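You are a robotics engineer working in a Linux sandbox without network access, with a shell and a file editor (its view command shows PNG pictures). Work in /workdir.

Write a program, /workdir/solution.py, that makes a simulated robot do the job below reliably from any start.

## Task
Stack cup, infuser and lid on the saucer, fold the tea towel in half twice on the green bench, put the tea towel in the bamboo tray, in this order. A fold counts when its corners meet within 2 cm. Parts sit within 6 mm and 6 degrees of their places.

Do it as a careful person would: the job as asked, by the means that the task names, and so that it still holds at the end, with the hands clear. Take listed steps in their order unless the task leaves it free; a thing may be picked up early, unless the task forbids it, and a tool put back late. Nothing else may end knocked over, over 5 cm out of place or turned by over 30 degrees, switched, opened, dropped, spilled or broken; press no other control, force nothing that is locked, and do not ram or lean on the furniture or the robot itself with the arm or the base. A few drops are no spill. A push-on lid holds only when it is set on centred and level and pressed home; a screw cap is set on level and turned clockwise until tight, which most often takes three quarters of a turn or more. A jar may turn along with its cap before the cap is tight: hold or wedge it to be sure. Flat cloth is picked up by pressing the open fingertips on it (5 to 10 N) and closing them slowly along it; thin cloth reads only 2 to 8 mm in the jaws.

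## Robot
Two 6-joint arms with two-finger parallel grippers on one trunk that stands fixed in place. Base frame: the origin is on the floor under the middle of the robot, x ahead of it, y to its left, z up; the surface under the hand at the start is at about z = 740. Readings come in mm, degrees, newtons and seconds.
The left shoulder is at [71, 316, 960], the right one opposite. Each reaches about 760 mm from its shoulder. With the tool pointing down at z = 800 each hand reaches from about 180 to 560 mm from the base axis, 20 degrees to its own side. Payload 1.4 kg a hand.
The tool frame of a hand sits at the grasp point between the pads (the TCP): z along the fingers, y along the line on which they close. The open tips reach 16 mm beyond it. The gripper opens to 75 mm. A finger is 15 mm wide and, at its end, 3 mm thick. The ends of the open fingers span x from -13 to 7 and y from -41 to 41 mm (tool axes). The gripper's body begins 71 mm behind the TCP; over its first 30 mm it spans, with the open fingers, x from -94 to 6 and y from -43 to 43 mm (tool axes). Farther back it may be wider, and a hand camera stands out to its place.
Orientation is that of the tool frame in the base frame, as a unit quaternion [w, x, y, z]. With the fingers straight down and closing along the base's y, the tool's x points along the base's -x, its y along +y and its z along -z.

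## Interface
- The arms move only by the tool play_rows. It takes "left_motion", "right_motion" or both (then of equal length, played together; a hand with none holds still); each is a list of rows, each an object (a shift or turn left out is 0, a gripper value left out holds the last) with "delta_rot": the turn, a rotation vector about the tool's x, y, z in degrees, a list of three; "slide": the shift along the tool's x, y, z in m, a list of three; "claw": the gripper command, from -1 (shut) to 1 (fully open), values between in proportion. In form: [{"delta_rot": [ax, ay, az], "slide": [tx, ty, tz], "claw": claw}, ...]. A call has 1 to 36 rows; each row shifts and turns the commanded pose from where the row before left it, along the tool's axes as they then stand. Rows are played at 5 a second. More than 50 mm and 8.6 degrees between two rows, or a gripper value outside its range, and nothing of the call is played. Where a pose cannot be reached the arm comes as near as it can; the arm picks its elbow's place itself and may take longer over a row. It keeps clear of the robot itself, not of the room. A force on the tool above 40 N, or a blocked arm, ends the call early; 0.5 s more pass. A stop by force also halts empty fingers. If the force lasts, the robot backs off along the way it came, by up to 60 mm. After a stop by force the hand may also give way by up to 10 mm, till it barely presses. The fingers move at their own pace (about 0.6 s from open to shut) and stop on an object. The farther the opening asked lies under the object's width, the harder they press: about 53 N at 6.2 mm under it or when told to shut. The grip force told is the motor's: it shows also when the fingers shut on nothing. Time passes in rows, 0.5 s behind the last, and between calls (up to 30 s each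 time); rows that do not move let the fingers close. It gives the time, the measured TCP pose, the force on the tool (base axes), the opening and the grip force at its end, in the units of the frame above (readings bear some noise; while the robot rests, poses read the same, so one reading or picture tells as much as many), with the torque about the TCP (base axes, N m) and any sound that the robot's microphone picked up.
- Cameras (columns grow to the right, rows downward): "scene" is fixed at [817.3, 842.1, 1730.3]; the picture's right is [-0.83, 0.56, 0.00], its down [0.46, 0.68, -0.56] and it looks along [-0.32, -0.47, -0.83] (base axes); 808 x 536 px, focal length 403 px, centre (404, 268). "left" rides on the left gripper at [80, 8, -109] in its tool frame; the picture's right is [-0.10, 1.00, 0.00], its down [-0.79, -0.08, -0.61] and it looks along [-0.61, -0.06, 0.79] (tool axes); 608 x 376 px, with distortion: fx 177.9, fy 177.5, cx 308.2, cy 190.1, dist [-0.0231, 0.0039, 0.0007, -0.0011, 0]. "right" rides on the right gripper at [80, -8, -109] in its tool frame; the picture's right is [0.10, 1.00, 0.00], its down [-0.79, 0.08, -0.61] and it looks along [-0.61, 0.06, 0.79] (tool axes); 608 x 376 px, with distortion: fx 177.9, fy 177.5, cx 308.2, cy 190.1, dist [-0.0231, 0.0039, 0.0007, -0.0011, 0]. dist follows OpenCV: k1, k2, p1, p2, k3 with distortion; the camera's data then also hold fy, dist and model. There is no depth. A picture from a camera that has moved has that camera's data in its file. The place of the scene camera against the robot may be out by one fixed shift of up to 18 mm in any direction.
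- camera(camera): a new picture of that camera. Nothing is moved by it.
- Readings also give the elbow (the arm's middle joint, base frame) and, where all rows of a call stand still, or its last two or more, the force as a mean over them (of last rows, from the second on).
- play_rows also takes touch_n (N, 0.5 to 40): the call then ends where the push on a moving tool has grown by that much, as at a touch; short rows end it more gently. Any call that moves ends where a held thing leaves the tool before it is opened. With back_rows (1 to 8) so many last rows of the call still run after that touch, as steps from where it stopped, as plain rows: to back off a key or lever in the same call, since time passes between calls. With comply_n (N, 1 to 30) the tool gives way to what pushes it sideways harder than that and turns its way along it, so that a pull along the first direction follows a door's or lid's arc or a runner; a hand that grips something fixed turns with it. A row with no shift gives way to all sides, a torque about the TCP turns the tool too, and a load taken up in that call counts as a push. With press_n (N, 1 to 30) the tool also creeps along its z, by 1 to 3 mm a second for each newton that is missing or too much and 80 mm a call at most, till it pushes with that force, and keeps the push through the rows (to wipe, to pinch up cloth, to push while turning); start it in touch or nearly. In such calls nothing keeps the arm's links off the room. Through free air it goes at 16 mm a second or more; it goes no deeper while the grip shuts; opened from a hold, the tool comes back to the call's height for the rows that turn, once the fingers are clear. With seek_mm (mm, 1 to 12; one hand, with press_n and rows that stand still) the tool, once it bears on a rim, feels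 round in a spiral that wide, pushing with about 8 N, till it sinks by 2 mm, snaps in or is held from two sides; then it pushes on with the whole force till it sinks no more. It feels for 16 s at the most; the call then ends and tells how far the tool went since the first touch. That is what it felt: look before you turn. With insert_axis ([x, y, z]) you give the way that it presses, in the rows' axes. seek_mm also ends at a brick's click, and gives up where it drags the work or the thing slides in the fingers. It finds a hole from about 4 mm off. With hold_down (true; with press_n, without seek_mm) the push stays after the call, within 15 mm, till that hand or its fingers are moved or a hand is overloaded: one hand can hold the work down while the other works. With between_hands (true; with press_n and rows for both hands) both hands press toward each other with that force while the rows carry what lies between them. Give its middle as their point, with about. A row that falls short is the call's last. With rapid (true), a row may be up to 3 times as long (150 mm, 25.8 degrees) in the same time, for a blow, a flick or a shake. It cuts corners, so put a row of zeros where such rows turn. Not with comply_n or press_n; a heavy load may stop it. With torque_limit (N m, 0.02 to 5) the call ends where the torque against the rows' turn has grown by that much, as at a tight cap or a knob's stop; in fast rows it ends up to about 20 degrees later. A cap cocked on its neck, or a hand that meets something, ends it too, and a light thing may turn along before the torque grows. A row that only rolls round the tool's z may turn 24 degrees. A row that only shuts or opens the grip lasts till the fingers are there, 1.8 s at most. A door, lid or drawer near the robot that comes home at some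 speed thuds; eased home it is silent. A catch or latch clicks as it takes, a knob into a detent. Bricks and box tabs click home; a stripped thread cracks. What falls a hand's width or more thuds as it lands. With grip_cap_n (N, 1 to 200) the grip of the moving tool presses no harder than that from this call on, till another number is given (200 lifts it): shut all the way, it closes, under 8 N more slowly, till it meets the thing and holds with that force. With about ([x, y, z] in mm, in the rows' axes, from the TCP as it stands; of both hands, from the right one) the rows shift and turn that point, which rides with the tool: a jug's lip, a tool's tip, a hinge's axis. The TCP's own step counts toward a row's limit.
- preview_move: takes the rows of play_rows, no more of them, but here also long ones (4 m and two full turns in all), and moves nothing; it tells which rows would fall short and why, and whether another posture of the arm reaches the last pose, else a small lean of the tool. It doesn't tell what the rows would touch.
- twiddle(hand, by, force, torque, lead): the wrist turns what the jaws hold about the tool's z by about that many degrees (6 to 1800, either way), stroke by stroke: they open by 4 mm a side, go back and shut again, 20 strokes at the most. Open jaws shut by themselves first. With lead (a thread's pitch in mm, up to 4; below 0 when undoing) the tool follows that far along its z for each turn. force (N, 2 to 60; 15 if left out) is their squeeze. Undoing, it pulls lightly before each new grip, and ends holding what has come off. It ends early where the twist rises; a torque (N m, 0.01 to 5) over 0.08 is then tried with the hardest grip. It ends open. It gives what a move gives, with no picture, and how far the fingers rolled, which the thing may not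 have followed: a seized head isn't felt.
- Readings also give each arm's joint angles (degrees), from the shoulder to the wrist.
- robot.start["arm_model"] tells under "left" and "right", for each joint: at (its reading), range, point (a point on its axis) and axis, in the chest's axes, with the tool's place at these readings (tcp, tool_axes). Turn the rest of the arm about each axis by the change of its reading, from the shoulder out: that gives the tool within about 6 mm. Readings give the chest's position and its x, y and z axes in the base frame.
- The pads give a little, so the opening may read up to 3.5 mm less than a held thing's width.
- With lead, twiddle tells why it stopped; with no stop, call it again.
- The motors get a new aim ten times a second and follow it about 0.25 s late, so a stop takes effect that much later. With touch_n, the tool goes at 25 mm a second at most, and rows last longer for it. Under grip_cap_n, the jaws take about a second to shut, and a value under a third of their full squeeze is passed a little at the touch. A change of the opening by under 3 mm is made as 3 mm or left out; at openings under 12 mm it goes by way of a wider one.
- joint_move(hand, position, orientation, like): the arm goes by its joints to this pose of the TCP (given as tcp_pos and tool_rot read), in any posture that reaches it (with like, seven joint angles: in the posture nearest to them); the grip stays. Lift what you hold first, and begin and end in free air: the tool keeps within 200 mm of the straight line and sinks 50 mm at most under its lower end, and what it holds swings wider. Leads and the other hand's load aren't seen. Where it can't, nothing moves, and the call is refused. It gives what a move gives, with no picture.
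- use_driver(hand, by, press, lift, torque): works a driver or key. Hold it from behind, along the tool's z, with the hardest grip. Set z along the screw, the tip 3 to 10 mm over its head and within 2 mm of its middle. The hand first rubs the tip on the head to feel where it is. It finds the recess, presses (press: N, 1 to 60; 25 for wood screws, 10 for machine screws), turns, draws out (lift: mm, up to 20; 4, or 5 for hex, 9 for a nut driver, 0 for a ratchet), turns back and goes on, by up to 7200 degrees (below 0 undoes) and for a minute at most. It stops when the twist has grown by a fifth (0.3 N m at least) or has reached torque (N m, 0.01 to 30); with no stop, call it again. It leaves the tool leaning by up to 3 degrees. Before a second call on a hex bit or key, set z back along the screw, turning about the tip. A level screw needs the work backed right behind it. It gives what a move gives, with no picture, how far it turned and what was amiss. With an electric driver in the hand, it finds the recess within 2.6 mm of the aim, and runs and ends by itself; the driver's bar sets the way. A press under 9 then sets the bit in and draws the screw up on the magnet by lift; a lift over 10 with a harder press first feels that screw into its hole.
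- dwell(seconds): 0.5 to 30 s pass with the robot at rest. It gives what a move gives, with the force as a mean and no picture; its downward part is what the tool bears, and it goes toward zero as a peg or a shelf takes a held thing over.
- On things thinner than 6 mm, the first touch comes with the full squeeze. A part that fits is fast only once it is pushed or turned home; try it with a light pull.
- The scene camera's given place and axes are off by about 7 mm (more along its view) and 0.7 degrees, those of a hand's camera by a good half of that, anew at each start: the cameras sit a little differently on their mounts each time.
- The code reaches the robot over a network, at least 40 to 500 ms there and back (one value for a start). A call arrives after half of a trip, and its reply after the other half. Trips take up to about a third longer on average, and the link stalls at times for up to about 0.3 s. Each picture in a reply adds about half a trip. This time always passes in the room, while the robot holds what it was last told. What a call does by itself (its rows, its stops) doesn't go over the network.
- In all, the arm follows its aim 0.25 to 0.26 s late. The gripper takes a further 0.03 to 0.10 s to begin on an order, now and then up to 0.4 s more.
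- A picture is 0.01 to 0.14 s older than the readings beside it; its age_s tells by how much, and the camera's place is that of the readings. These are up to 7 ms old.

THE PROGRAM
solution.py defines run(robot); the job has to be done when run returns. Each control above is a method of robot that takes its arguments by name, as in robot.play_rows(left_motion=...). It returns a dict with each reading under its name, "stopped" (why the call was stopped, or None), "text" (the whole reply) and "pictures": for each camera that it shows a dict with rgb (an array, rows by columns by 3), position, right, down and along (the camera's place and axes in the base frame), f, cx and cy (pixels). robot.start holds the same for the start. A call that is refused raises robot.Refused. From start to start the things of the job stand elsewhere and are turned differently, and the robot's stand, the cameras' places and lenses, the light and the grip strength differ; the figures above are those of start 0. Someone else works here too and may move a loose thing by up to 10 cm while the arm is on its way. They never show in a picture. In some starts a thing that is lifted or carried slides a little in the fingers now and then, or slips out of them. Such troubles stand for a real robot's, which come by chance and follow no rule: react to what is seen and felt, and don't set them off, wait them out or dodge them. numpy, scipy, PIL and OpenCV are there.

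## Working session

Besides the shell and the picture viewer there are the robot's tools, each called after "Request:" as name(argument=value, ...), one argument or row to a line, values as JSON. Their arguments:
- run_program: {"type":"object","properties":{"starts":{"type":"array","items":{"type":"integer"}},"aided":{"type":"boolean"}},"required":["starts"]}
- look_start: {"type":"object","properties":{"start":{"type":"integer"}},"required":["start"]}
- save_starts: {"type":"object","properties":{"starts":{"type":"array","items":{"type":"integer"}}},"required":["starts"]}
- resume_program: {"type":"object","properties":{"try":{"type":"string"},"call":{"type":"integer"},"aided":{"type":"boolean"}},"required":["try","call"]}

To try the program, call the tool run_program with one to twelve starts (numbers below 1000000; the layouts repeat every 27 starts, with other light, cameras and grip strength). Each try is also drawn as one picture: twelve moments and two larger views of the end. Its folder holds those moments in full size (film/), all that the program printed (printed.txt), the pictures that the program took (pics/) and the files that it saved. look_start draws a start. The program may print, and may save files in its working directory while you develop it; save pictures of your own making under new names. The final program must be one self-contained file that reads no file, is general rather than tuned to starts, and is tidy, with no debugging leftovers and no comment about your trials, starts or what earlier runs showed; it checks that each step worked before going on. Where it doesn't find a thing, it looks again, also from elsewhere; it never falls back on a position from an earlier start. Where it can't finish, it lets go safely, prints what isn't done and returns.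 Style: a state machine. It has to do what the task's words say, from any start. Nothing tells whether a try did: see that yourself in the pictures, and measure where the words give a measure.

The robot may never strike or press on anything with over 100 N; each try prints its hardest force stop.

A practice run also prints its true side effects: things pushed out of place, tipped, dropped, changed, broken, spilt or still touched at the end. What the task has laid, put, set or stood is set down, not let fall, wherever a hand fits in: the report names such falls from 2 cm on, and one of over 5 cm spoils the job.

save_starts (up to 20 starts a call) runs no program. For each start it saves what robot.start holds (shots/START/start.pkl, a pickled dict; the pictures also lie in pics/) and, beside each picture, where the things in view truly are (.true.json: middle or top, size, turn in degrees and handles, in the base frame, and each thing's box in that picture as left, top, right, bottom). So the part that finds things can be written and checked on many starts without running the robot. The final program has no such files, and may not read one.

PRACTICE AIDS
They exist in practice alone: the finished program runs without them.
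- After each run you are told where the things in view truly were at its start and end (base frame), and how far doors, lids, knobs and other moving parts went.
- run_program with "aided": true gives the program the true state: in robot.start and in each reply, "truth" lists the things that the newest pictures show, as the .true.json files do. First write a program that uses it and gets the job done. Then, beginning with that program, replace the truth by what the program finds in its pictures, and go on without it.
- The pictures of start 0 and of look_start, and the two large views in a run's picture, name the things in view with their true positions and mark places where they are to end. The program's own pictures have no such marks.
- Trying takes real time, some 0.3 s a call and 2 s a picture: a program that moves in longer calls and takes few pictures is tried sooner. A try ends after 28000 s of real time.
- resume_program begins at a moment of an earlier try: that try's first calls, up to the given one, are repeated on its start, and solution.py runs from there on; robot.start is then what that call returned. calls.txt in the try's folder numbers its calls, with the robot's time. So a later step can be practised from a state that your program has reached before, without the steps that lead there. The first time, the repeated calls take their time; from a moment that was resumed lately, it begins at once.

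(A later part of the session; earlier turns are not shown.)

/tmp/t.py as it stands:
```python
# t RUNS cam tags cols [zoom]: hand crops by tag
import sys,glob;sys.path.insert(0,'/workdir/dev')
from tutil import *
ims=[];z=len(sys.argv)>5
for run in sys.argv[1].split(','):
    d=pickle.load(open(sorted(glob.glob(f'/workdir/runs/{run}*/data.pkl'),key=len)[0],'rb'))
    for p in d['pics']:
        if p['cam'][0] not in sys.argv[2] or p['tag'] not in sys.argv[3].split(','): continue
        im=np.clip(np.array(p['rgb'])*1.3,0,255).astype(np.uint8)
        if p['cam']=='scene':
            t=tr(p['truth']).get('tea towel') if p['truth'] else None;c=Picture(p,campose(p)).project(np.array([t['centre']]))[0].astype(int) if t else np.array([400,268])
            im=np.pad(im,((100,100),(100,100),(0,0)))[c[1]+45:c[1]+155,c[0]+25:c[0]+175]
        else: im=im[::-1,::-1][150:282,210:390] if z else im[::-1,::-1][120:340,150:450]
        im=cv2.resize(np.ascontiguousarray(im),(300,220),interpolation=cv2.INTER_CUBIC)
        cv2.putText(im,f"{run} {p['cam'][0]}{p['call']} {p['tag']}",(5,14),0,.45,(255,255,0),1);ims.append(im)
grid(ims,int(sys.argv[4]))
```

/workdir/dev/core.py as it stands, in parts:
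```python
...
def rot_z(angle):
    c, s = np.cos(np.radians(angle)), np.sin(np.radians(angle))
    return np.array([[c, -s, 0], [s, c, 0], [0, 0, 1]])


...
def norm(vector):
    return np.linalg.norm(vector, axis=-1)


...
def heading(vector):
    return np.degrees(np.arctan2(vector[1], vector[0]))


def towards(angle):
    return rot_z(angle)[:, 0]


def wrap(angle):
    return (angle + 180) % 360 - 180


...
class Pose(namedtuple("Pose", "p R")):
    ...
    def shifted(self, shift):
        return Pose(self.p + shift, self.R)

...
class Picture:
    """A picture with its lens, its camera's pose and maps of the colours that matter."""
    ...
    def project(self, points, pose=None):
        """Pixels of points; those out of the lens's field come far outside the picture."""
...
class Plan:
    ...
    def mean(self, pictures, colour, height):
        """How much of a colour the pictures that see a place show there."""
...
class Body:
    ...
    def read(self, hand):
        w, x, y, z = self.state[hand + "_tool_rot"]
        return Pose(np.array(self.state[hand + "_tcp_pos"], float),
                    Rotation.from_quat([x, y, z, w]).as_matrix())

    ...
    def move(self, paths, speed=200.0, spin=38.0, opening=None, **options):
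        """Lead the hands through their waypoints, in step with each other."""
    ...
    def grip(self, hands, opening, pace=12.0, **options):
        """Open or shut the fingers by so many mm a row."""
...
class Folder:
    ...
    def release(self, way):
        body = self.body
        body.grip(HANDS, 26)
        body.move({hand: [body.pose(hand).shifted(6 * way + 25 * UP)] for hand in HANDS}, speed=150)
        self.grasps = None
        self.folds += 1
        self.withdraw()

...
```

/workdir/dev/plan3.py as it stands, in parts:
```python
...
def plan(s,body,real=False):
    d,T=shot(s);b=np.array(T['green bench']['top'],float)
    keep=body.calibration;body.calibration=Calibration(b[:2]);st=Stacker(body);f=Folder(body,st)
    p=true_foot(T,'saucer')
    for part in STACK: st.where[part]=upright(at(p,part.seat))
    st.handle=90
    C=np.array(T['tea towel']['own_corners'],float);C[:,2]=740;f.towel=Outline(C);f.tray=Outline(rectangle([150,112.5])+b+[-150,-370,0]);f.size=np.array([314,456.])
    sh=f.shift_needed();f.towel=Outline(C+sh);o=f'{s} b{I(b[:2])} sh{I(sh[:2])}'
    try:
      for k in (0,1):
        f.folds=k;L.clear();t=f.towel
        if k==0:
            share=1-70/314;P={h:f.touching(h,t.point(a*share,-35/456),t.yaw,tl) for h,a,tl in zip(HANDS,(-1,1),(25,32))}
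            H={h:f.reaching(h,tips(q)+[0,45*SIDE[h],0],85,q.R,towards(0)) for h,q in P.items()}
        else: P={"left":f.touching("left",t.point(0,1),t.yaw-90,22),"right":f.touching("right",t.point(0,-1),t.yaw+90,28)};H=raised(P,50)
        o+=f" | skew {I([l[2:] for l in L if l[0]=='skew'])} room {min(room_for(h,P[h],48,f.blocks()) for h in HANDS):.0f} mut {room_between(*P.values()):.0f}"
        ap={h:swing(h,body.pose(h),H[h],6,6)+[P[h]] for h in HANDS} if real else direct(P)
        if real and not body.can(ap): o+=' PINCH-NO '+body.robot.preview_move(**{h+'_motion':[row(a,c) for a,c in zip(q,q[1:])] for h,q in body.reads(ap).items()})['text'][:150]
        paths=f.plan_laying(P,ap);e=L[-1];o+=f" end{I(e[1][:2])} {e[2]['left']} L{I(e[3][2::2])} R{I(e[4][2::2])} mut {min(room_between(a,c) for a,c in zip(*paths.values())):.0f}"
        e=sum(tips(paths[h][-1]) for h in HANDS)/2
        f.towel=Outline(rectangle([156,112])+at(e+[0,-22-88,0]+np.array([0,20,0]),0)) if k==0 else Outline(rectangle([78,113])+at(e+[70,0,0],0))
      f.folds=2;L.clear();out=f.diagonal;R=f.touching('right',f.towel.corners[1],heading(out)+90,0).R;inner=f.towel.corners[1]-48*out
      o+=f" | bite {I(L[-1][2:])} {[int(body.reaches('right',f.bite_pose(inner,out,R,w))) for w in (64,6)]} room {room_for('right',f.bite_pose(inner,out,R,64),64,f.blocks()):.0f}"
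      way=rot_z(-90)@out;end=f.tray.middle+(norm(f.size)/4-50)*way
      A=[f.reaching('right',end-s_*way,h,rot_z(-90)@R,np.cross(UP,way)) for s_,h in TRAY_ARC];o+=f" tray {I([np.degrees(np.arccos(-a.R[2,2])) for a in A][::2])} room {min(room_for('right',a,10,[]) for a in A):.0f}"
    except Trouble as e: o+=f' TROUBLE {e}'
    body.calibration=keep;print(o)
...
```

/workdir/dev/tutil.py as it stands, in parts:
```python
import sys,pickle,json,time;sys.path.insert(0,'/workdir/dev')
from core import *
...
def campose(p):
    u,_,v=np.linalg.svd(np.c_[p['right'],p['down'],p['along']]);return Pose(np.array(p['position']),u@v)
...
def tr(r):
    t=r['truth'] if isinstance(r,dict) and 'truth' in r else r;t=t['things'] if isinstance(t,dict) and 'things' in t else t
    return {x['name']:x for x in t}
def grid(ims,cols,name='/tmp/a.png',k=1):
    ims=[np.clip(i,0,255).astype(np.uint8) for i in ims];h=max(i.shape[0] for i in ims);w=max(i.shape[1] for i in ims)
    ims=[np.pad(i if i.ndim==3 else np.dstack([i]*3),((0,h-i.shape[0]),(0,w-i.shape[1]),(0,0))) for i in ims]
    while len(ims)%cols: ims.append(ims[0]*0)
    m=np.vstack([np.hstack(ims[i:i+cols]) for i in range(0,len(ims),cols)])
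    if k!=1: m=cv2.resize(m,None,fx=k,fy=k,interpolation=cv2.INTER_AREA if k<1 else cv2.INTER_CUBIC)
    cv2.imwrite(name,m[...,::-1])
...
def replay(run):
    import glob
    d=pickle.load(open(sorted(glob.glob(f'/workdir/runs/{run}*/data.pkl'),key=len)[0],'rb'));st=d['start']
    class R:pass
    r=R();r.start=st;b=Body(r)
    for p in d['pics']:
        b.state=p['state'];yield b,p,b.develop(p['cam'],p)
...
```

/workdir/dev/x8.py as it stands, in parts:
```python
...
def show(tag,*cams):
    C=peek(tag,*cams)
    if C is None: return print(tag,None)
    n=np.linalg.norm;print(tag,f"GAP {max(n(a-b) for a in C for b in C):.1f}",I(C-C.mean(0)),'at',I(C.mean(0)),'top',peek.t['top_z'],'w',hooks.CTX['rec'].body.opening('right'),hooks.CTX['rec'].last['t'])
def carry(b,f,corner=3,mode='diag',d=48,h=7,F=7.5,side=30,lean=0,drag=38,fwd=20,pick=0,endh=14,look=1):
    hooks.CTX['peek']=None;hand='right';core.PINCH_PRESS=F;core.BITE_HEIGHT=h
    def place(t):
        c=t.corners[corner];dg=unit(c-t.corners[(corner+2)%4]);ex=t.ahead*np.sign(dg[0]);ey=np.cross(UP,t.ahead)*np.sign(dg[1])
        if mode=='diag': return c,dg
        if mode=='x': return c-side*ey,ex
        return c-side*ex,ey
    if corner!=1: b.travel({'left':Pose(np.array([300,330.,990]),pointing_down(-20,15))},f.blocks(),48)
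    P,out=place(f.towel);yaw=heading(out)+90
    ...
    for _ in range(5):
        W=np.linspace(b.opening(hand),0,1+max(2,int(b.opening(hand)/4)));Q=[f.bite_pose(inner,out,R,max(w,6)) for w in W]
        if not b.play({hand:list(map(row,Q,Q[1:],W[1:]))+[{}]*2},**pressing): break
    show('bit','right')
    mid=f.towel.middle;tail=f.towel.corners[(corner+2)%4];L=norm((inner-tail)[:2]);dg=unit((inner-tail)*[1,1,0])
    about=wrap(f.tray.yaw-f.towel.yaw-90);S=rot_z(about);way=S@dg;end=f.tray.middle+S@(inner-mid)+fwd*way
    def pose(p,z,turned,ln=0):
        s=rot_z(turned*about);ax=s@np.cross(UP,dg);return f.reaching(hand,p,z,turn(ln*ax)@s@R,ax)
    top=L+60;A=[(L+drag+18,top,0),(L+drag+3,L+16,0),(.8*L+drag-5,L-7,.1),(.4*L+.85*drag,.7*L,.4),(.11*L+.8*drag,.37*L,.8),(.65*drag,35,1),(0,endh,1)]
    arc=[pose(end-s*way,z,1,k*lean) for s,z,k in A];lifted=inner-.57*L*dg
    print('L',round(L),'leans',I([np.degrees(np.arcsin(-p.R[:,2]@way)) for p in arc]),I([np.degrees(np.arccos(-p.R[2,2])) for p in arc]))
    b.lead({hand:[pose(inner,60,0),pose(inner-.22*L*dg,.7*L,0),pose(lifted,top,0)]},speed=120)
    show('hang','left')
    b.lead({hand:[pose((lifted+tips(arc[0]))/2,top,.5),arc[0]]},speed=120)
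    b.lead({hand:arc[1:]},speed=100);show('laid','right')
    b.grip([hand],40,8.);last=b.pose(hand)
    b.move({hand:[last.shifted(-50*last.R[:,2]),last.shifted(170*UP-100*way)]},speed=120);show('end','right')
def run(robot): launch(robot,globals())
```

Request:
resume_program(
  try="106_start8",
  call=235,
  aided=true,
)

```text
start 8: the program ran to its end; ended at 282 s after 25 calls; force stops 0; side effects: none; picture: runs/110_start8/film.png
truly, at the start (base frame, mm): saucer middle [486.0, 256.0, 748.0], turned -90.0 degrees; infuser cup middle [264.0, 371.0, 776.0], turned -104.0 degrees; steel infuser middle [743.0, 234.0, 769.0], turned 163.0 degrees; cup lid middle [476.0, 386.0, 755.0], turned -95.0 degrees; tea towel middle [397.0, -30.0, 741.0], its own corners [[229.0, -247.0, 741.0], [539.0, -268.0, 741.0], [567.0, 189.0, 741.0], [254.0, 207.0, 743.0]], 99% lying open; green bench top [545.0, -50.0, 740.0], turned -90.0 degrees; linen tray top [395.0, -420.0, 745.0], turned -90.0 degrees; bamboo tray middle [395.0, -420.0, 755.0], turned -90.0 degrees
truly, at the end (base frame, mm): saucer middle [486.0, 256.0, 748.0], turned -90.0 degrees; infuser cup middle [473.0, 248.0, 781.0], turned -146.0 degrees; steel infuser middle [487.0, 255.0, 802.0], turned 163.0 degrees; cup lid middle [488.0, 255.0, 840.0], turned -113.0 degrees; tea towel middle [404.0, -399.0, 756.0], its own corners [[296.0, -441.0, 746.0], [317.0, -479.0, 746.0], [309.0, -472.0, 746.0], [298.0, -461.0, 750.0]], 21% lying open; green bench top [545.0, -50.0, 740.0], turned -90.0 degrees; linen tray top [395.0, -420.0, 745.0], turned -90.0 degrees; bamboo tray middle [395.0, -420.0, 755.0], turned -90.0 degrees
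VARIANT dict(run='106_start8',call=235,do='carry',d=50,h=4,F=12)
P [328,40,740] [327,44,740]
bit GAP 15.1 [[-10,4,-1],[5,4,1],[1,-4,1],[3,-3,0]] at [485,-166,742] top 767.0 w 4.5 261.3
L 224 leans [-4,0,0,0,0,0,0] [9,0,0,0,0,0,0]
hang GAP 48.4 [[-24,3,-4],[20,-8,10],[6,2,2],[-1,4,-8]] at [449,-64,788] top 1040.0 w 4.2 265.5
laid GAP 43.4 [[-9,22,-1],[12,-16,-1],[5,-9,-1],[-7,2,3]] at [298,-462,747] top 801.0 w 4.3 275.7
end GAP 43.4 [[-9,22,-1],[12,-16,-1],[4,-9,-1],[-7,2,3]] at [298,-462,747] top 795.0 w 40.3 281.4
```

Request:
resume_program(
  try="106_start8",
  call=235,
  aided=true,
)

```text
start 8: the program ran to its end; ended at 284 s after 26 calls; force stops 0; side effects: none; picture: runs/111_start8/film.png
truly, at the start (base frame, mm): saucer middle [486.0, 256.0, 748.0], turned -90.0 degrees; infuser cup middle [264.0, 371.0, 776.0], turned -104.0 degrees; steel infuser middle [743.0, 234.0, 769.0], turned 163.0 degrees; cup lid middle [476.0, 386.0, 755.0], turned -95.0 degrees; tea towel middle [397.0, -30.0, 741.0], its own corners [[229.0, -247.0, 741.0], [539.0, -268.0, 741.0], [567.0, 189.0, 741.0], [254.0, 207.0, 743.0]], 99% lying open; green bench top [545.0, -50.0, 740.0], turned -90.0 degrees; linen tray top [395.0, -420.0, 745.0], turned -90.0 degrees; bamboo tray middle [395.0, -420.0, 755.0], turned -90.0 degrees
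truly, at the end (base frame, mm): saucer middle [486.0, 256.0, 748.0], turned -90.0 degrees; infuser cup middle [473.0, 248.0, 781.0], turned -146.0 degrees; steel infuser middle [487.0, 255.0, 802.0], turned 163.0 degrees; cup lid middle [488.0, 255.0, 840.0], turned -113.0 degrees; tea towel middle [388.0, -400.0, 753.0], its own corners [[271.0, -439.0, 747.0], [290.0, -491.0, 746.0], [280.0, -478.0, 748.0], [287.0, -475.0, 746.0]], 27% lying open; green bench top [545.0, -50.0, 740.0], turned -90.0 degrees; linen tray top [395.0, -420.0, 745.0], turned -90.0 degrees; bamboo tray middle [395.0, -420.0, 755.0], turned -90.0 degrees
VARIANT dict(run='106_start8',call=235,do='carry',d=50,h=7,F=8,lean=30,drag=50)
P [328,40,740] [327,44,740]
bit GAP 15.7 [[-10,4,-1],[4,4,1],[1,-5,1],[4,-4,0]] at [488,-172,742] top 767.0 w 4.2 262.5
L 224 leans [-8,0,3,12,24,22,18] [11,0,3,12,24,22,18]
hang GAP 84.4 [[-38,7,-5],[39,-19,14],[-1,5,-4],[1,8,-5]] at [452,-74,784] top 1032.0 w 3.6 266.7
laid GAP 55.4 [[-11,32,0],[8,-20,0],[-2,-7,2],[4,-4,0]] at [276,-470,746] top 777.0 w 3.8 276.9
end GAP 55.4 [[-11,32,0],[8,-20,-1],[-2,-7,1],[5,-4,-1]] at [275,-470,747] top 774.0 w 39.8 282.8
```

```bash
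cd /workdir; python3 /tmp/t.py 110,111 lr pressed,bit,hang,laid,end 5
```

```text
(no output)
```

View /tmp/a.png

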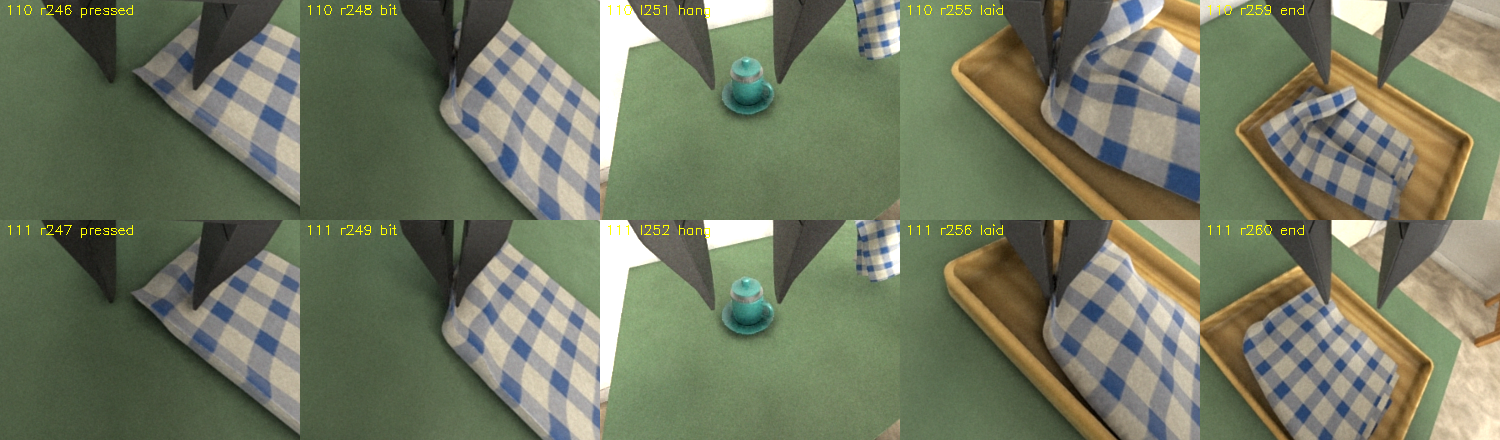

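```bash
cd /workdir
cat > /tmp/z.py <<'E'
# z RUN:tag:cam[:x,y] ... zoomed crops (flipped hand pics)
import sys,glob;sys.path.insert(0,'/workdir/dev')
from tutil import *
ims=[]
for a in sys.argv[2:]:
    run,tag,cam=a.split(':')[:3]
    d=pickle.load(open(sorted(glob.glob(f'/workdir/runs/{run}*/data.pkl'),key=len)[0],'rb'))
    for p in d['pics']:
        if p['cam'][0]!=cam or p['tag']!=tag: continue
        im=np.clip(np.array(p['rgb'])*1.25,0,255).astype(np.uint8);t=tr(p['truth']).get('tea towel')
        px=Picture(p,campose(p)).project(np.array(t['own_corners'],float));c=px.mean(0).astype(int);w=50
        im=np.pad(im,((100,100),(100,100),(0,0)))[c[1]+100-w:c[1]+100+w,c[0]+100-w:c[0]+100+w]
        if cam!='s': im=im[::-1,::-1]
        im=cv2.resize(np.ascontiguousarray(im),(330,330),interpolation=cv2.INTER_CUBIC)
        cv2.putText(im,f"{run} {cam} {tag}",(5,14),0,.45,(255,255,0),1);ims.append(im)
grid(ims,int(sys.argv[1]))
E
python3 /tmp/z.py 4 109:bit:r 109:laid:r 109:end:r 109:end:s
```

```text
(no output)
```

View /tmp/a.png

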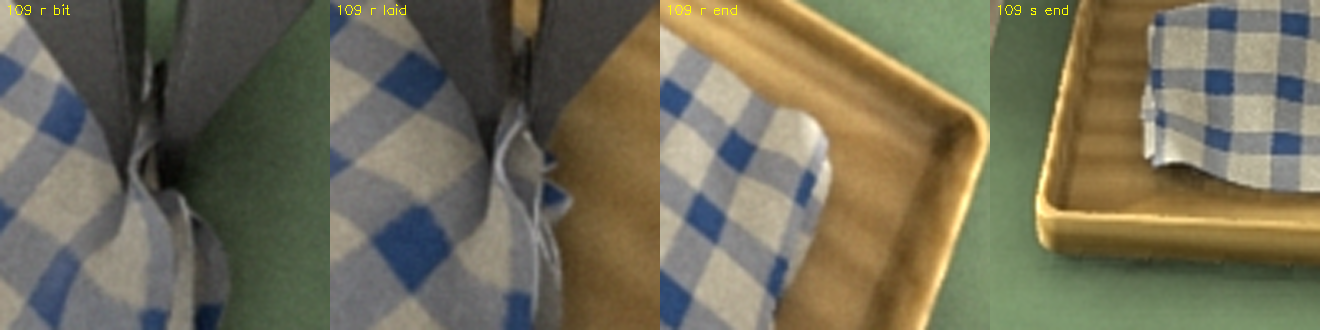

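```bash
cd /workdir
python3 - <<'E'
p='/workdir/dev/x8.py';s=open(p).read()
s=s.replace("look=1):","look=0,opn=40,pace=8,back=0):")
s=s.replace("(.65*drag,35,1),(0,endh,1)]","(.65*drag,max(35,endh+5),1),(0,endh,1)]")
s=s.replace("    b.grip([hand],40,8.);last=b.pose(hand)","""    if back: b.move({hand:[b.pose(hand).shifted(-back*way)]},speed=60)
    b.grip([hand],opn,pace);last=b.pose(hand);show('open','right')""")
s=s.replace("show('hang','left')","pass")
open(p,'w').write(s)
E
cat > dev/queue.txt <<'E'
dict(run='106_start8',call=235,do='carry',corner=1,d=60,h=4,F=14,drag=0,fwd=-5,endh=48,opn=70,pace=14)
dict(run='106_start8',call=235,do='carry',corner=1,d=60,h=2.5,F=14,drag=10,fwd=0,endh=28,lean=35,opn=60,pace=10)
dict(run='106_start8',call=235,do='carry',corner=1,d=50,h=4,F=14,drag=10,fwd=0,endh=30,opn=70,pace=30)
E
```

```text
(no output)
```

Request:
resume_program(
  try="106_start8",
  call=235,
  aided=true,
)

```text
start 8: the program ran to its end; ended at 273 s after 21 calls; force stops 0; side effects: none; picture: runs/112_start8/film.png
truly, at the start (base frame, mm): saucer middle [486.0, 256.0, 748.0], turned -90.0 degrees; infuser cup middle [264.0, 371.0, 776.0], turned -104.0 degrees; steel infuser middle [743.0, 234.0, 769.0], turned 163.0 degrees; cup lid middle [476.0, 386.0, 755.0], turned -95.0 degrees; tea towel middle [397.0, -30.0, 741.0], its own corners [[229.0, -247.0, 741.0], [539.0, -268.0, 741.0], [567.0, 189.0, 741.0], [254.0, 207.0, 743.0]], 99% lying open; green bench top [545.0, -50.0, 740.0], turned -90.0 degrees; linen tray top [395.0, -420.0, 745.0], turned -90.0 degrees; bamboo tray middle [395.0, -420.0, 755.0], turned -90.0 degrees
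truly, at the end (base frame, mm): saucer middle [486.0, 256.0, 748.0], turned -90.0 degrees; infuser cup middle [473.0, 248.0, 781.0], turned -146.0 degrees; steel infuser middle [487.0, 255.0, 802.0], turned 163.0 degrees; cup lid middle [488.0, 255.0, 840.0], turned -113.0 degrees; tea towel middle [385.0, -408.0, 752.0], its own corners [[271.0, -448.0, 747.0], [288.0, -482.0, 752.0], [281.0, -477.0, 748.0], [282.0, -459.0, 747.0]], 24% lying open; green bench top [545.0, -50.0, 740.0], turned -90.0 degrees; linen tray top [395.0, -420.0, 745.0], turned -90.0 degrees; bamboo tray middle [395.0, -420.0, 755.0], turned -90.0 degrees
VARIANT dict(run='106_start8',call=235,do='carry',corner=1,d=60,h=4,F=14,drag=0,fwd=-5,endh=48,opn=70,pace=14)
P [496,-175,740] [497,-175,740]
bit GAP 15.9 [[-6,-4,-1],[7,3,5],[0,1,-1],[-2,0,-2]] at [457,-137,752] top 770.0 w 4.2 253.9
L 217 leans [24,16,4,0,0,0,0] [24,16,4,0,0,0,0]
laid GAP 15.3 [[-4,5,-2],[4,-7,5],[0,0,-1],[-1,2,-3]] at [318,-449,800] top 817.0 w 4.0 265.9
open GAP 38.3 [[-9,19,-2],[7,-16,4],[0,-11,0],[2,7,-2]] at [273,-465,748] top 772.0 w 69.9 269.1
end GAP 38.3 [[-9,19,-2],[7,-16,4],[0,-11,0],[2,7,-2]] at [273,-465,748] top 772.0 w 69.9 272.3
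```

Request:
resume_program(
  try="106_start8",
  call=235,
  aided=true,
)

```text
start 8: the program ran to its end; ended at 275 s after 23 calls; force stops 0; side effects: none; picture: runs/113_start8/film.png
truly, at the start (base frame, mm): saucer middle [486.0, 256.0, 748.0], turned -90.0 degrees; infuser cup middle [264.0, 371.0, 776.0], turned -104.0 degrees; steel infuser middle [743.0, 234.0, 769.0], turned 163.0 degrees; cup lid middle [476.0, 386.0, 755.0], turned -95.0 degrees; tea towel middle [397.0, -30.0, 741.0], its own corners [[229.0, -247.0, 741.0], [539.0, -268.0, 741.0], [567.0, 189.0, 741.0], [254.0, 207.0, 743.0]], 99% lying open; green bench top [545.0, -50.0, 740.0], turned -90.0 degrees; linen tray top [395.0, -420.0, 745.0], turned -90.0 degrees; bamboo tray middle [395.0, -420.0, 755.0], turned -90.0 degrees
truly, at the end (base frame, mm): saucer middle [486.0, 256.0, 748.0], turned -90.0 degrees; infuser cup middle [473.0, 248.0, 781.0], turned -146.0 degrees; steel infuser middle [487.0, 255.0, 802.0], turned 163.0 degrees; cup lid middle [488.0, 255.0, 840.0], turned -113.0 degrees; tea towel middle [397.0, -408.0, 755.0], its own corners [[303.0, -457.0, 756.0], [297.0, -476.0, 746.0], [295.0, -465.0, 746.0], [306.0, -457.0, 756.0]], 24% lying open; green bench top [545.0, -50.0, 740.0], turned -90.0 degrees; linen tray top [395.0, -420.0, 745.0], turned -90.0 degrees; bamboo tray middle [395.0, -420.0, 755.0], turned -90.0 degrees
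VARIANT dict(run='106_start8',call=235,do='carry',corner=1,d=60,h=2.5,F=14,drag=10,fwd=0,endh=28,lean=35,opn=60,pace=10)
P [496,-174,740] [497,-175,740]
bit GAP 15.3 [[-5,-4,0],[7,5,2],[0,1,0],[-3,-1,-2]] at [460,-136,752] top 772.0 w 4.2 256.0
L 217 leans [24,16,7,14,28,35,35] [24,16,7,14,28,35,35]
laid GAP 15.9 [[-3,6,-1],[3,-9,2],[0,1,0],[1,2,-2]] at [312,-456,772] top 789.0 w 3.9 267.9
open GAP 21.0 [[0,8,0],[0,-13,2],[-3,-2,-2],[3,7,0]] at [296,-463,756] top 779.0 w 59.8 270.9
end GAP 23.3 [[3,7,5],[-3,-12,-5],[-5,-1,-5],[6,7,5]] at [293,-463,751] top 779.0 w 59.9 274.3
```

Request:
resume_program(
  try="106_start8",
  call=235,
  aided=true,
)

```text
start 8: the program ran to its end; ended at 279 s after 23 calls; force stops 0; side effects: none; picture: runs/114_start8/film.png
truly, at the start (base frame, mm): saucer middle [486.0, 256.0, 748.0], turned -90.0 degrees; infuser cup middle [264.0, 371.0, 776.0], turned -104.0 degrees; steel infuser middle [743.0, 234.0, 769.0], turned 163.0 degrees; cup lid middle [476.0, 386.0, 755.0], turned -95.0 degrees; tea towel middle [397.0, -30.0, 741.0], its own corners [[229.0, -247.0, 741.0], [539.0, -268.0, 741.0], [567.0, 189.0, 741.0], [254.0, 207.0, 743.0]], 99% lying open; green bench top [545.0, -50.0, 740.0], turned -90.0 degrees; linen tray top [395.0, -420.0, 745.0], turned -90.0 degrees; bamboo tray middle [395.0, -420.0, 755.0], turned -90.0 degrees
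truly, at the end (base frame, mm): saucer middle [486.0, 256.0, 748.0], turned -90.0 degrees; infuser cup middle [473.0, 248.0, 781.0], turned -146.0 degrees; steel infuser middle [487.0, 255.0, 802.0], turned 163.0 degrees; cup lid middle [488.0, 255.0, 840.0], turned -113.0 degrees; tea towel middle [407.0, -406.0, 765.0], its own corners [[420.0, -336.0, 746.0], [290.0, -476.0, 751.0], [283.0, -472.0, 746.0], [295.0, -463.0, 747.0]], 25% lying open; green bench top [545.0, -50.0, 740.0], turned -90.0 degrees; linen tray top [395.0, -420.0, 745.0], turned -90.0 degrees; bamboo tray middle [395.0, -420.0, 755.0], turned -90.0 degrees
VARIANT dict(run='106_start8',call=235,do='carry',corner=1,d=50,h=4,F=14,drag=10,fwd=0,endh=30,opn=70,pace=30)
P [496,-175,740] [497,-175,740]
bit GAP 20.8 [[-4,-6,-8],[8,5,5],[-2,-1,3],[-1,1,1]] at [463,-145,748] top 766.0 w 4.5 259.6
L 226 leans [28,16,8,0,0,0,0] [28,16,8,0,0,0,0]
laid GAP 165.7 [[76,93,-24],[-21,-37,10],[-27,-28,8],[-27,-29,5]] at [337,-428,770] top 810.0 w 4.3 271.9
open GAP 192.3 [[98,101,-2],[-32,-39,4],[-39,-35,-2],[-28,-26,0]] at [316,-436,748] top 807.0 w 70.3 274.7
end GAP 193.0 [[98,101,-2],[-32,-39,4],[-39,-35,-2],[-27,-26,0]] at [315,-436,748] top 807.0 w 70.3 277.8
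```

```bash
cd /workdir; python3 /tmp/z.py 4 $(for r in 112 113 114; do echo $r:bit:r $r:laid:r $r:open:r $r:end:r; done)
```

```text
(no output)
```

View /tmp/a.png

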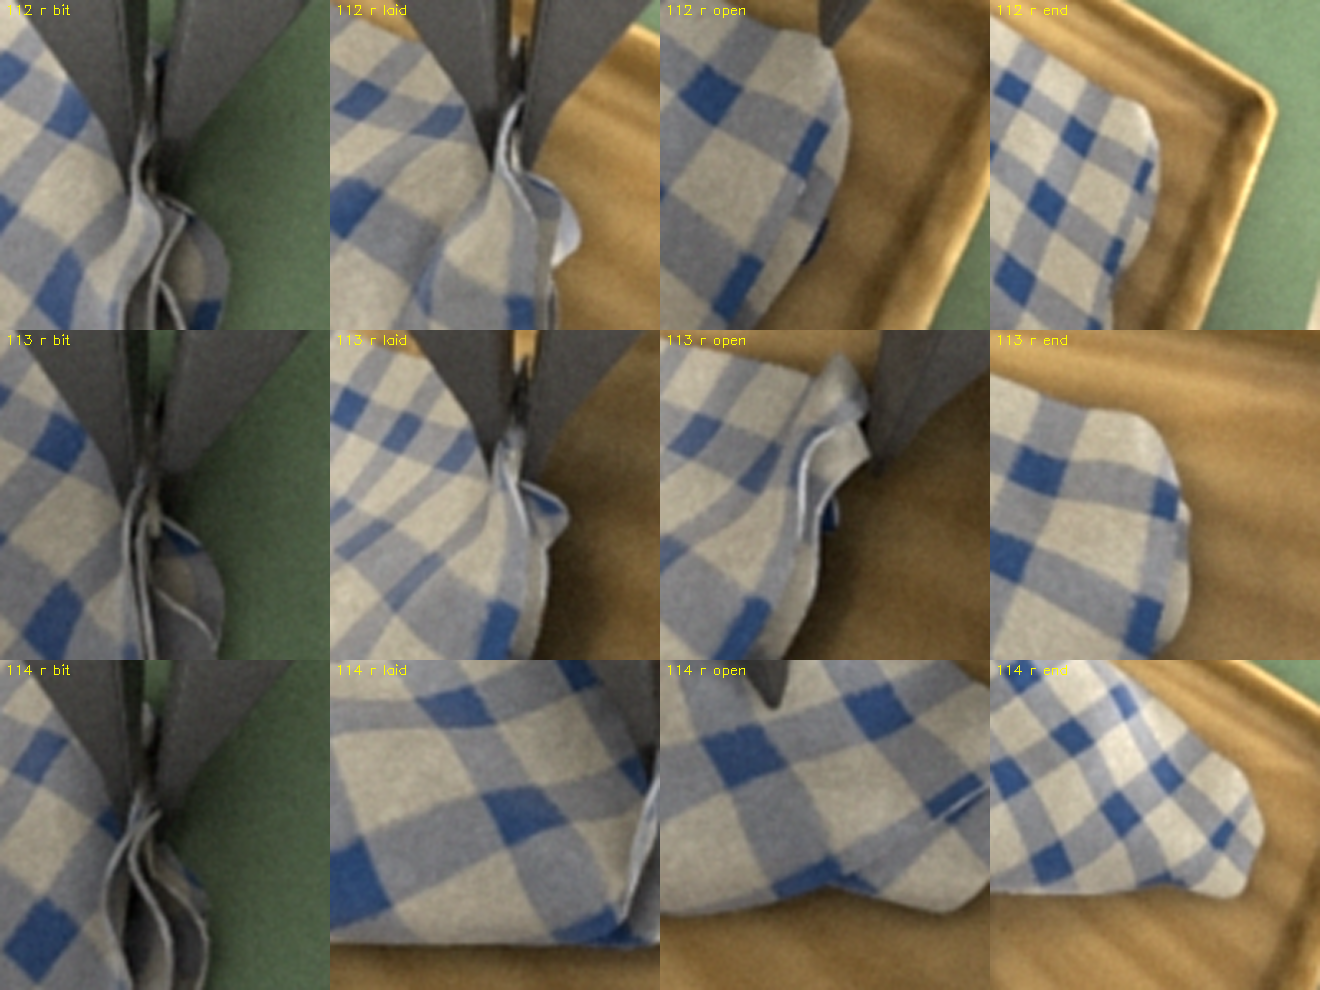

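```bash
cd /workdir
python3 - <<'E'
p='/workdir/dev/x8.py';s=open(p).read()
s=s.replace("back=0):","back=0,off=None):")
s=s.replace("    b.move({hand:[last.shifted(-50","""    if off:
        for k,(s_,z) in enumerate(off): b.move({hand:[last.shifted(s_*way+z*UP)]},speed=40);show('off','right')
        b.move({hand:[b.pose(hand).shifted(70*UP-40*way)]},speed=120,opening=50);show('end','right');return
    b.move({hand:[last.shifted(-50""")
open(p,'w').write(s)
E
cat > dev/queue.txt <<'E'
dict(run='106_start8',call=235,do='carry',corner=1,d=60,h=4,F=14,drag=10,fwd=-5,endh=14,opn=10,pace=3,off=[(8,25),(25,45),(60,50)])
dict(run='106_start8',call=235,do='carry',corner=1,d=60,h=4,F=14,drag=10,fwd=-5,endh=14,opn=17,pace=4,off=[(0,25),(10,50),(50,55)])
E
```

```text
(no output)
```

Request:
resume_program(
  try="106_start8",
  call=235,
  aided=true,
)

```text
start 8: the program ran to its end; ended at 280 s after 32 calls; force stops 0; side effects: none; picture: runs/115_start8/film.png
truly, at the start (base frame, mm): saucer middle [486.0, 256.0, 748.0], turned -90.0 degrees; infuser cup middle [264.0, 371.0, 776.0], turned -104.0 degrees; steel infuser middle [743.0, 234.0, 769.0], turned 163.0 degrees; cup lid middle [476.0, 386.0, 755.0], turned -95.0 degrees; tea towel middle [397.0, -30.0, 741.0], its own corners [[229.0, -247.0, 741.0], [539.0, -268.0, 741.0], [567.0, 189.0, 741.0], [254.0, 207.0, 743.0]], 99% lying open; green bench top [545.0, -50.0, 740.0], turned -90.0 degrees; linen tray top [395.0, -420.0, 745.0], turned -90.0 degrees; bamboo tray middle [395.0, -420.0, 755.0], turned -90.0 degrees
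truly, at the end (base frame, mm): saucer middle [486.0, 256.0, 748.0], turned -90.0 degrees; infuser cup middle [473.0, 248.0, 781.0], turned -146.0 degrees; steel infuser middle [487.0, 255.0, 802.0], turned 163.0 degrees; cup lid middle [488.0, 255.0, 840.0], turned -113.0 degrees; tea towel middle [359.0, -434.0, 753.0], its own corners [[261.0, -479.0, 746.0], [253.0, -499.0, 772.0], [249.0, -503.0, 775.0], [279.0, -485.0, 746.0]], 26% lying open; green bench top [545.0, -50.0, 740.0], turned -90.0 degrees; linen tray top [395.0, -420.0, 745.0], turned -90.0 degrees; bamboo tray middle [395.0, -420.0, 755.0], turned -90.0 degrees
VARIANT dict(run='106_start8',call=235,do='carry',corner=1,d=60,h=4,F=14,drag=10,fwd=-5,endh=14,opn=10,pace=3,off=[(8,25),(25,45),(60,50)])
P [496,-175,740] [497,-175,740]
bit GAP 17.7 [[-7,-5,-2],[8,4,4],[1,0,0],[-1,0,-2]] at [457,-136,752] top 772.0 w 4.2 255.8
L 217 leans [24,16,8,0,0,0,0] [24,16,8,0,0,0,0]
laid GAP 17.5 [[-5,6,-2],[5,-7,4],[0,0,0],[-1,2,-2]] at [318,-448,766] top 784.0 w 3.9 267.9
open GAP 12.9 [[-4,4,-1],[3,-6,5],[2,-1,0],[-2,3,-3]] at [314,-451,769] top 787.0 w 10.3 270.6
off GAP 13.5 [[-4,4,-1],[3,-5,5],[2,-1,0],[-1,2,-3]] at [307,-457,793] top 811.0 w 10.1 272.8
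off GAP 71.8 [[-20,4,-29],[14,-3,34],[14,2,27],[-8,-3,-31]] at [283,-468,786] top 833.0 w 10.1 275.0
off GAP 71.2 [[-8,6,-32],[2,-5,37],[2,-1,30],[5,-1,-34]] at [266,-486,789] top 839.0 w 10.1 277.3
end GAP 45.4 [[1,12,-14],[-8,-7,12],[-12,-11,15],[19,6,-14]] at [253,-490,760] top 783.0 w 50.2 279.5
```

Request:
resume_program(
  try="106_start8",
  call=235,
  aided=true,
)

```text
start 8: the program ran to its end; ended at 278 s after 30 calls; force stops 0; side effects: none; picture: runs/116_start8/film.png
truly, at the start (base frame, mm): saucer middle [486.0, 256.0, 748.0], turned -90.0 degrees; infuser cup middle [264.0, 371.0, 776.0], turned -104.0 degrees; steel infuser middle [743.0, 234.0, 769.0], turned 163.0 degrees; cup lid middle [476.0, 386.0, 755.0], turned -95.0 degrees; tea towel middle [397.0, -30.0, 741.0], its own corners [[229.0, -247.0, 741.0], [539.0, -268.0, 741.0], [567.0, 189.0, 741.0], [254.0, 207.0, 743.0]], 99% lying open; green bench top [545.0, -50.0, 740.0], turned -90.0 degrees; linen tray top [395.0, -420.0, 745.0], turned -90.0 degrees; bamboo tray middle [395.0, -420.0, 755.0], turned -90.0 degrees
truly, at the end (base frame, mm): saucer middle [486.0, 256.0, 748.0], turned -90.0 degrees; infuser cup middle [473.0, 248.0, 781.0], turned -146.0 degrees; steel infuser middle [487.0, 255.0, 802.0], turned 163.0 degrees; cup lid middle [488.0, 255.0, 840.0], turned -113.0 degrees; tea towel middle [390.0, -414.0, 754.0], its own corners [[293.0, -466.0, 755.0], [293.0, -486.0, 757.0], [291.0, -480.0, 750.0], [293.0, -466.0, 758.0]], 24% lying open; green bench top [545.0, -50.0, 740.0], turned -90.0 degrees; linen tray top [395.0, -420.0, 745.0], turned -90.0 degrees; bamboo tray middle [395.0, -420.0, 755.0], turned -90.0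 degrees
VARIANT dict(run='106_start8',call=235,do='carry',corner=1,d=60,h=4,F=14,drag=10,fwd=-5,endh=14,opn=17,pace=4,off=[(0,25),(10,50),(50,55)])
P [496,-175,740] [497,-175,740]
bit GAP 16.4 [[-6,-4,-2],[7,3,4],[0,0,-1],[-2,1,-2]] at [457,-138,753] top 770.0 w 4.2 253.9
L 217 leans [24,16,8,0,0,0,0] [24,16,8,0,0,0,0]
laid GAP 16.6 [[-4,5,-2],[5,-7,4],[0,1,0],[0,0,-2]] at [313,-451,768] top 784.0 w 3.9 266.1
open GAP 12.3 [[-3,4,0],[3,-6,4],[0,0,-2],[-1,2,-2]] at [308,-456,769] top 785.0 w 17.2 268.6
off GAP 43.7 [[-14,0,-17],[16,-3,12],[12,3,18],[-13,1,-12]] at [299,-464,775] top 793.0 w 17.2 270.7
off GAP 20.1 [[1,8,0],[0,-12,2],[-2,-5,-5],[1,8,3]] at [285,-473,755] top 775.0 w 17.2 272.9
off GAP 20.1 [[1,8,0],[0,-12,2],[-2,-5,-5],[1,8,3]] at [285,-473,755] top 775.0 w 17.2 275.4
end GAP 20.1 [[1,8,0],[0,-12,2],[-2,-5,-5],[1,8,3]] at [285,-473,755] top 775.0 w 50.2 277.5
```

```bash
cd /workdir; sed -i 's/(330,330)/(260,260)/' /tmp/z.py; python3 /tmp/z.py 5 $(for r in 115 116; do echo $r:open:r $r:off:r $r:end:r; done)
```

```text
(no output)
```

View /tmp/a.png

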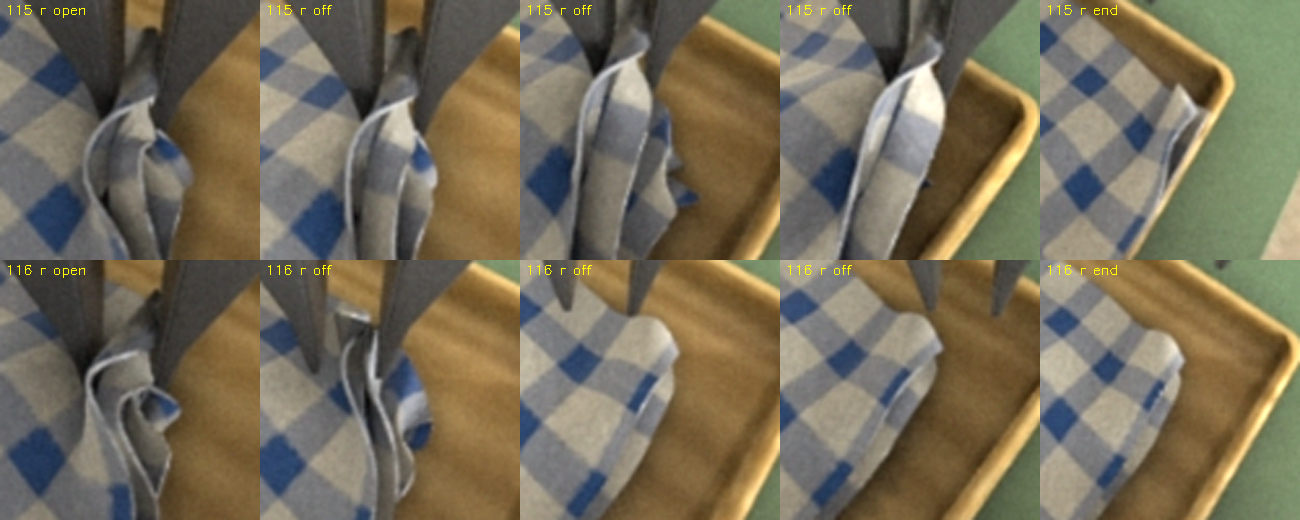

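```bash
cd /workdir
python3 - <<'E'
p='/workdir/dev/x8.py';s=open(p).read()
s=s.replace("off=None):","off=None,flip=0):")
s=s.replace("    def pose(p,z,turned,ln=0):\n        s=rot_z(turned*about);ax=s@np.cross(UP,dg);","""    if flip:
        way=towards(f.tray.yaw+145.4);about=wrap(heading(way)-heading(-dg));end=f.tray.middle+(norm(inner-mid)+fwd)*way
    def pose(p,z,turned,ln=0):
        s=rot_z(turned*about);ax=s@np.cross(UP,dg)*(1-2*flip);""")
open(p,'w').write(s)
E
cat > dev/queue.txt <<'E'
dict(run='106_start8',call=235,do='carry',corner=1,d=60,h=4,F=14,drag=10,fwd=-5,endh=16,opn=45,pace=8,flip=1,lean=15)
dict(run='106_start8',call=235,do='carry',corner=1,d=60,h=4,F=14,drag=10,fwd=-5,endh=14,opn=30,pace=6,flip=1,lean=30,off=[(20,0),(45,12)])
E
```

```text
(no output)
```

Request:
resume_program(
  try="106_start8",
  call=235,
  aided=true,
)

```text
start 8: the program ran to its end; ended at 279 s after 21 calls; force stops 0; side effects: none; picture: runs/117_start8/film.png
truly, at the start (base frame, mm): saucer middle [486.0, 256.0, 748.0], turned -90.0 degrees; infuser cup middle [264.0, 371.0, 776.0], turned -104.0 degrees; steel infuser middle [743.0, 234.0, 769.0], turned 163.0 degrees; cup lid middle [476.0, 386.0, 755.0], turned -95.0 degrees; tea towel middle [397.0, -30.0, 741.0], its own corners [[229.0, -247.0, 741.0], [539.0, -268.0, 741.0], [567.0, 189.0, 741.0], [254.0, 207.0, 743.0]], 99% lying open; green bench top [545.0, -50.0, 740.0], turned -90.0 degrees; linen tray top [395.0, -420.0, 745.0], turned -90.0 degrees; bamboo tray middle [395.0, -420.0, 755.0], turned -90.0 degrees
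truly, at the end (base frame, mm): saucer middle [486.0, 256.0, 748.0], turned -90.0 degrees; infuser cup middle [473.0, 248.0, 781.0], turned -146.0 degrees; steel infuser middle [487.0, 255.0, 802.0], turned 163.0 degrees; cup lid middle [488.0, 255.0, 840.0], turned -113.0 degrees; tea towel middle [393.0, -426.0, 754.0], its own corners [[312.0, -376.0, 751.0], [296.0, -345.0, 756.0], [291.0, -349.0, 755.0], [317.0, -373.0, 765.0]], 25% lying open; green bench top [545.0, -50.0, 740.0], turned -90.0 degrees; linen tray top [395.0, -420.0, 745.0], turned -90.0 degrees; bamboo tray middle [395.0, -420.0, 755.0], turned -90.0 degrees
VARIANT dict(run='106_start8',call=235,do='carry',corner=1,d=60,h=4,F=14,drag=10,fwd=-5,endh=16,opn=45,pace=8,flip=1,lean=15)
P [496,-175,740] [497,-175,740]
bit GAP 26.9 [[-9,-4,-4],[9,1,13],[2,1,3],[-3,3,-11]] at [457,-138,753] top 777.0 w 4.8 258.3
L 217 leans [24,16,5,6,12,15,15] [24,16,5,6,12,15,15]
laid GAP 26.0 [[-4,-8,-5],[1,8,13],[0,3,4],[2,-2,-11]] at [321,-379,766] top 798.0 w 4.5 272.1
open GAP 27.3 [[-4,-6,-14],[-2,10,8],[-4,5,10],[9,-8,-6]] at [312,-371,770] top 798.0 w 44.7 275.0
end GAP 36.8 [[8,-15,-6],[-8,16,-1],[-13,12,-2],[13,-12,8]] at [297,-360,757] top 798.0 w 44.7 278.3
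```

Request:
resume_program(
  try="106_start8",
  call=235,
  aided=true,
)

```text
start 8: the program ran to its end; ended at 279 s after 29 calls; force stops 0; side effects: none; picture: runs/118_start8/film.png
truly, at the start (base frame, mm): saucer middle [486.0, 256.0, 748.0], turned -90.0 degrees; infuser cup middle [264.0, 371.0, 776.0], turned -104.0 degrees; steel infuser middle [743.0, 234.0, 769.0], turned 163.0 degrees; cup lid middle [476.0, 386.0, 755.0], turned -95.0 degrees; tea towel middle [397.0, -30.0, 741.0], its own corners [[229.0, -247.0, 741.0], [539.0, -268.0, 741.0], [567.0, 189.0, 741.0], [254.0, 207.0, 743.0]], 99% lying open; green bench top [545.0, -50.0, 740.0], turned -90.0 degrees; linen tray top [395.0, -420.0, 745.0], turned -90.0 degrees; bamboo tray middle [395.0, -420.0, 755.0], turned -90.0 degrees
truly, at the end (base frame, mm): saucer middle [486.0, 256.0, 748.0], turned -90.0 degrees; infuser cup middle [473.0, 248.0, 781.0], turned -146.0 degrees; steel infuser middle [487.0, 255.0, 802.0], turned 163.0 degrees; cup lid middle [488.0, 255.0, 840.0], turned -113.0 degrees; tea towel middle [385.0, -434.0, 755.0], its own corners [[316.0, -377.0, 758.0], [305.0, -347.0, 765.0], [305.0, -353.0, 764.0], [312.0, -370.0, 761.0]], 24% lying open; green bench top [545.0, -50.0, 740.0], turned -90.0 degrees; linen tray top [393.0, -419.0, 745.0], turned -90.0 degrees; bamboo tray middle [393.0, -419.0, 755.0], turned -90.0 degrees
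VARIANT dict(run='106_start8',call=235,do='carry',corner=1,d=60,h=4,F=14,drag=10,fwd=-5,endh=14,opn=30,pace=6,flip=1,lean=30,off=[(20,0),(45,12)])
P [496,-175,740] [497,-175,740]
bit GAP 18.1 [[-7,-6,-2],[8,5,1],[0,0,5],[-1,1,-4]] at [455,-136,748] top 770.0 w 4.2 255.5
L 217 leans [24,16,7,12,24,30,30] [24,16,7,12,24,30,30]
laid GAP 18.9 [[-4,-9,-1],[5,8,1],[-2,2,3],[1,-2,-4]] at [319,-379,758] top 802.0 w 3.9 269.6
open GAP 14.6 [[-3,-5,0],[4,7,5],[3,1,-1],[-4,-3,-3]] at [321,-379,768] top 802.0 w 29.9 272.4
off GAP 24.2 [[1,-10,-6],[2,11,6],[0,3,2],[-2,-4,-3]] at [309,-367,765] top 802.0 w 29.9 274.4
off GAP 32.4 [[6,-16,-4],[-4,15,3],[-4,9,2],[3,-8,-1]] at [303,-361,762] top 802.0 w 30.0 276.6
end GAP 32.7 [[6,-15,-4],[-4,15,3],[-4,9,2],[2,-8,-1]] at [303,-361,762] top 802.0 w 50.1 278.7
```

```bash
cd /workdir; python3 /tmp/z.py 5 $(for r in 117 118; do echo $r:laid:r $r:open:r $r:off:r $r:end:r $r:end:s; done)
```

```text
(no output)
```

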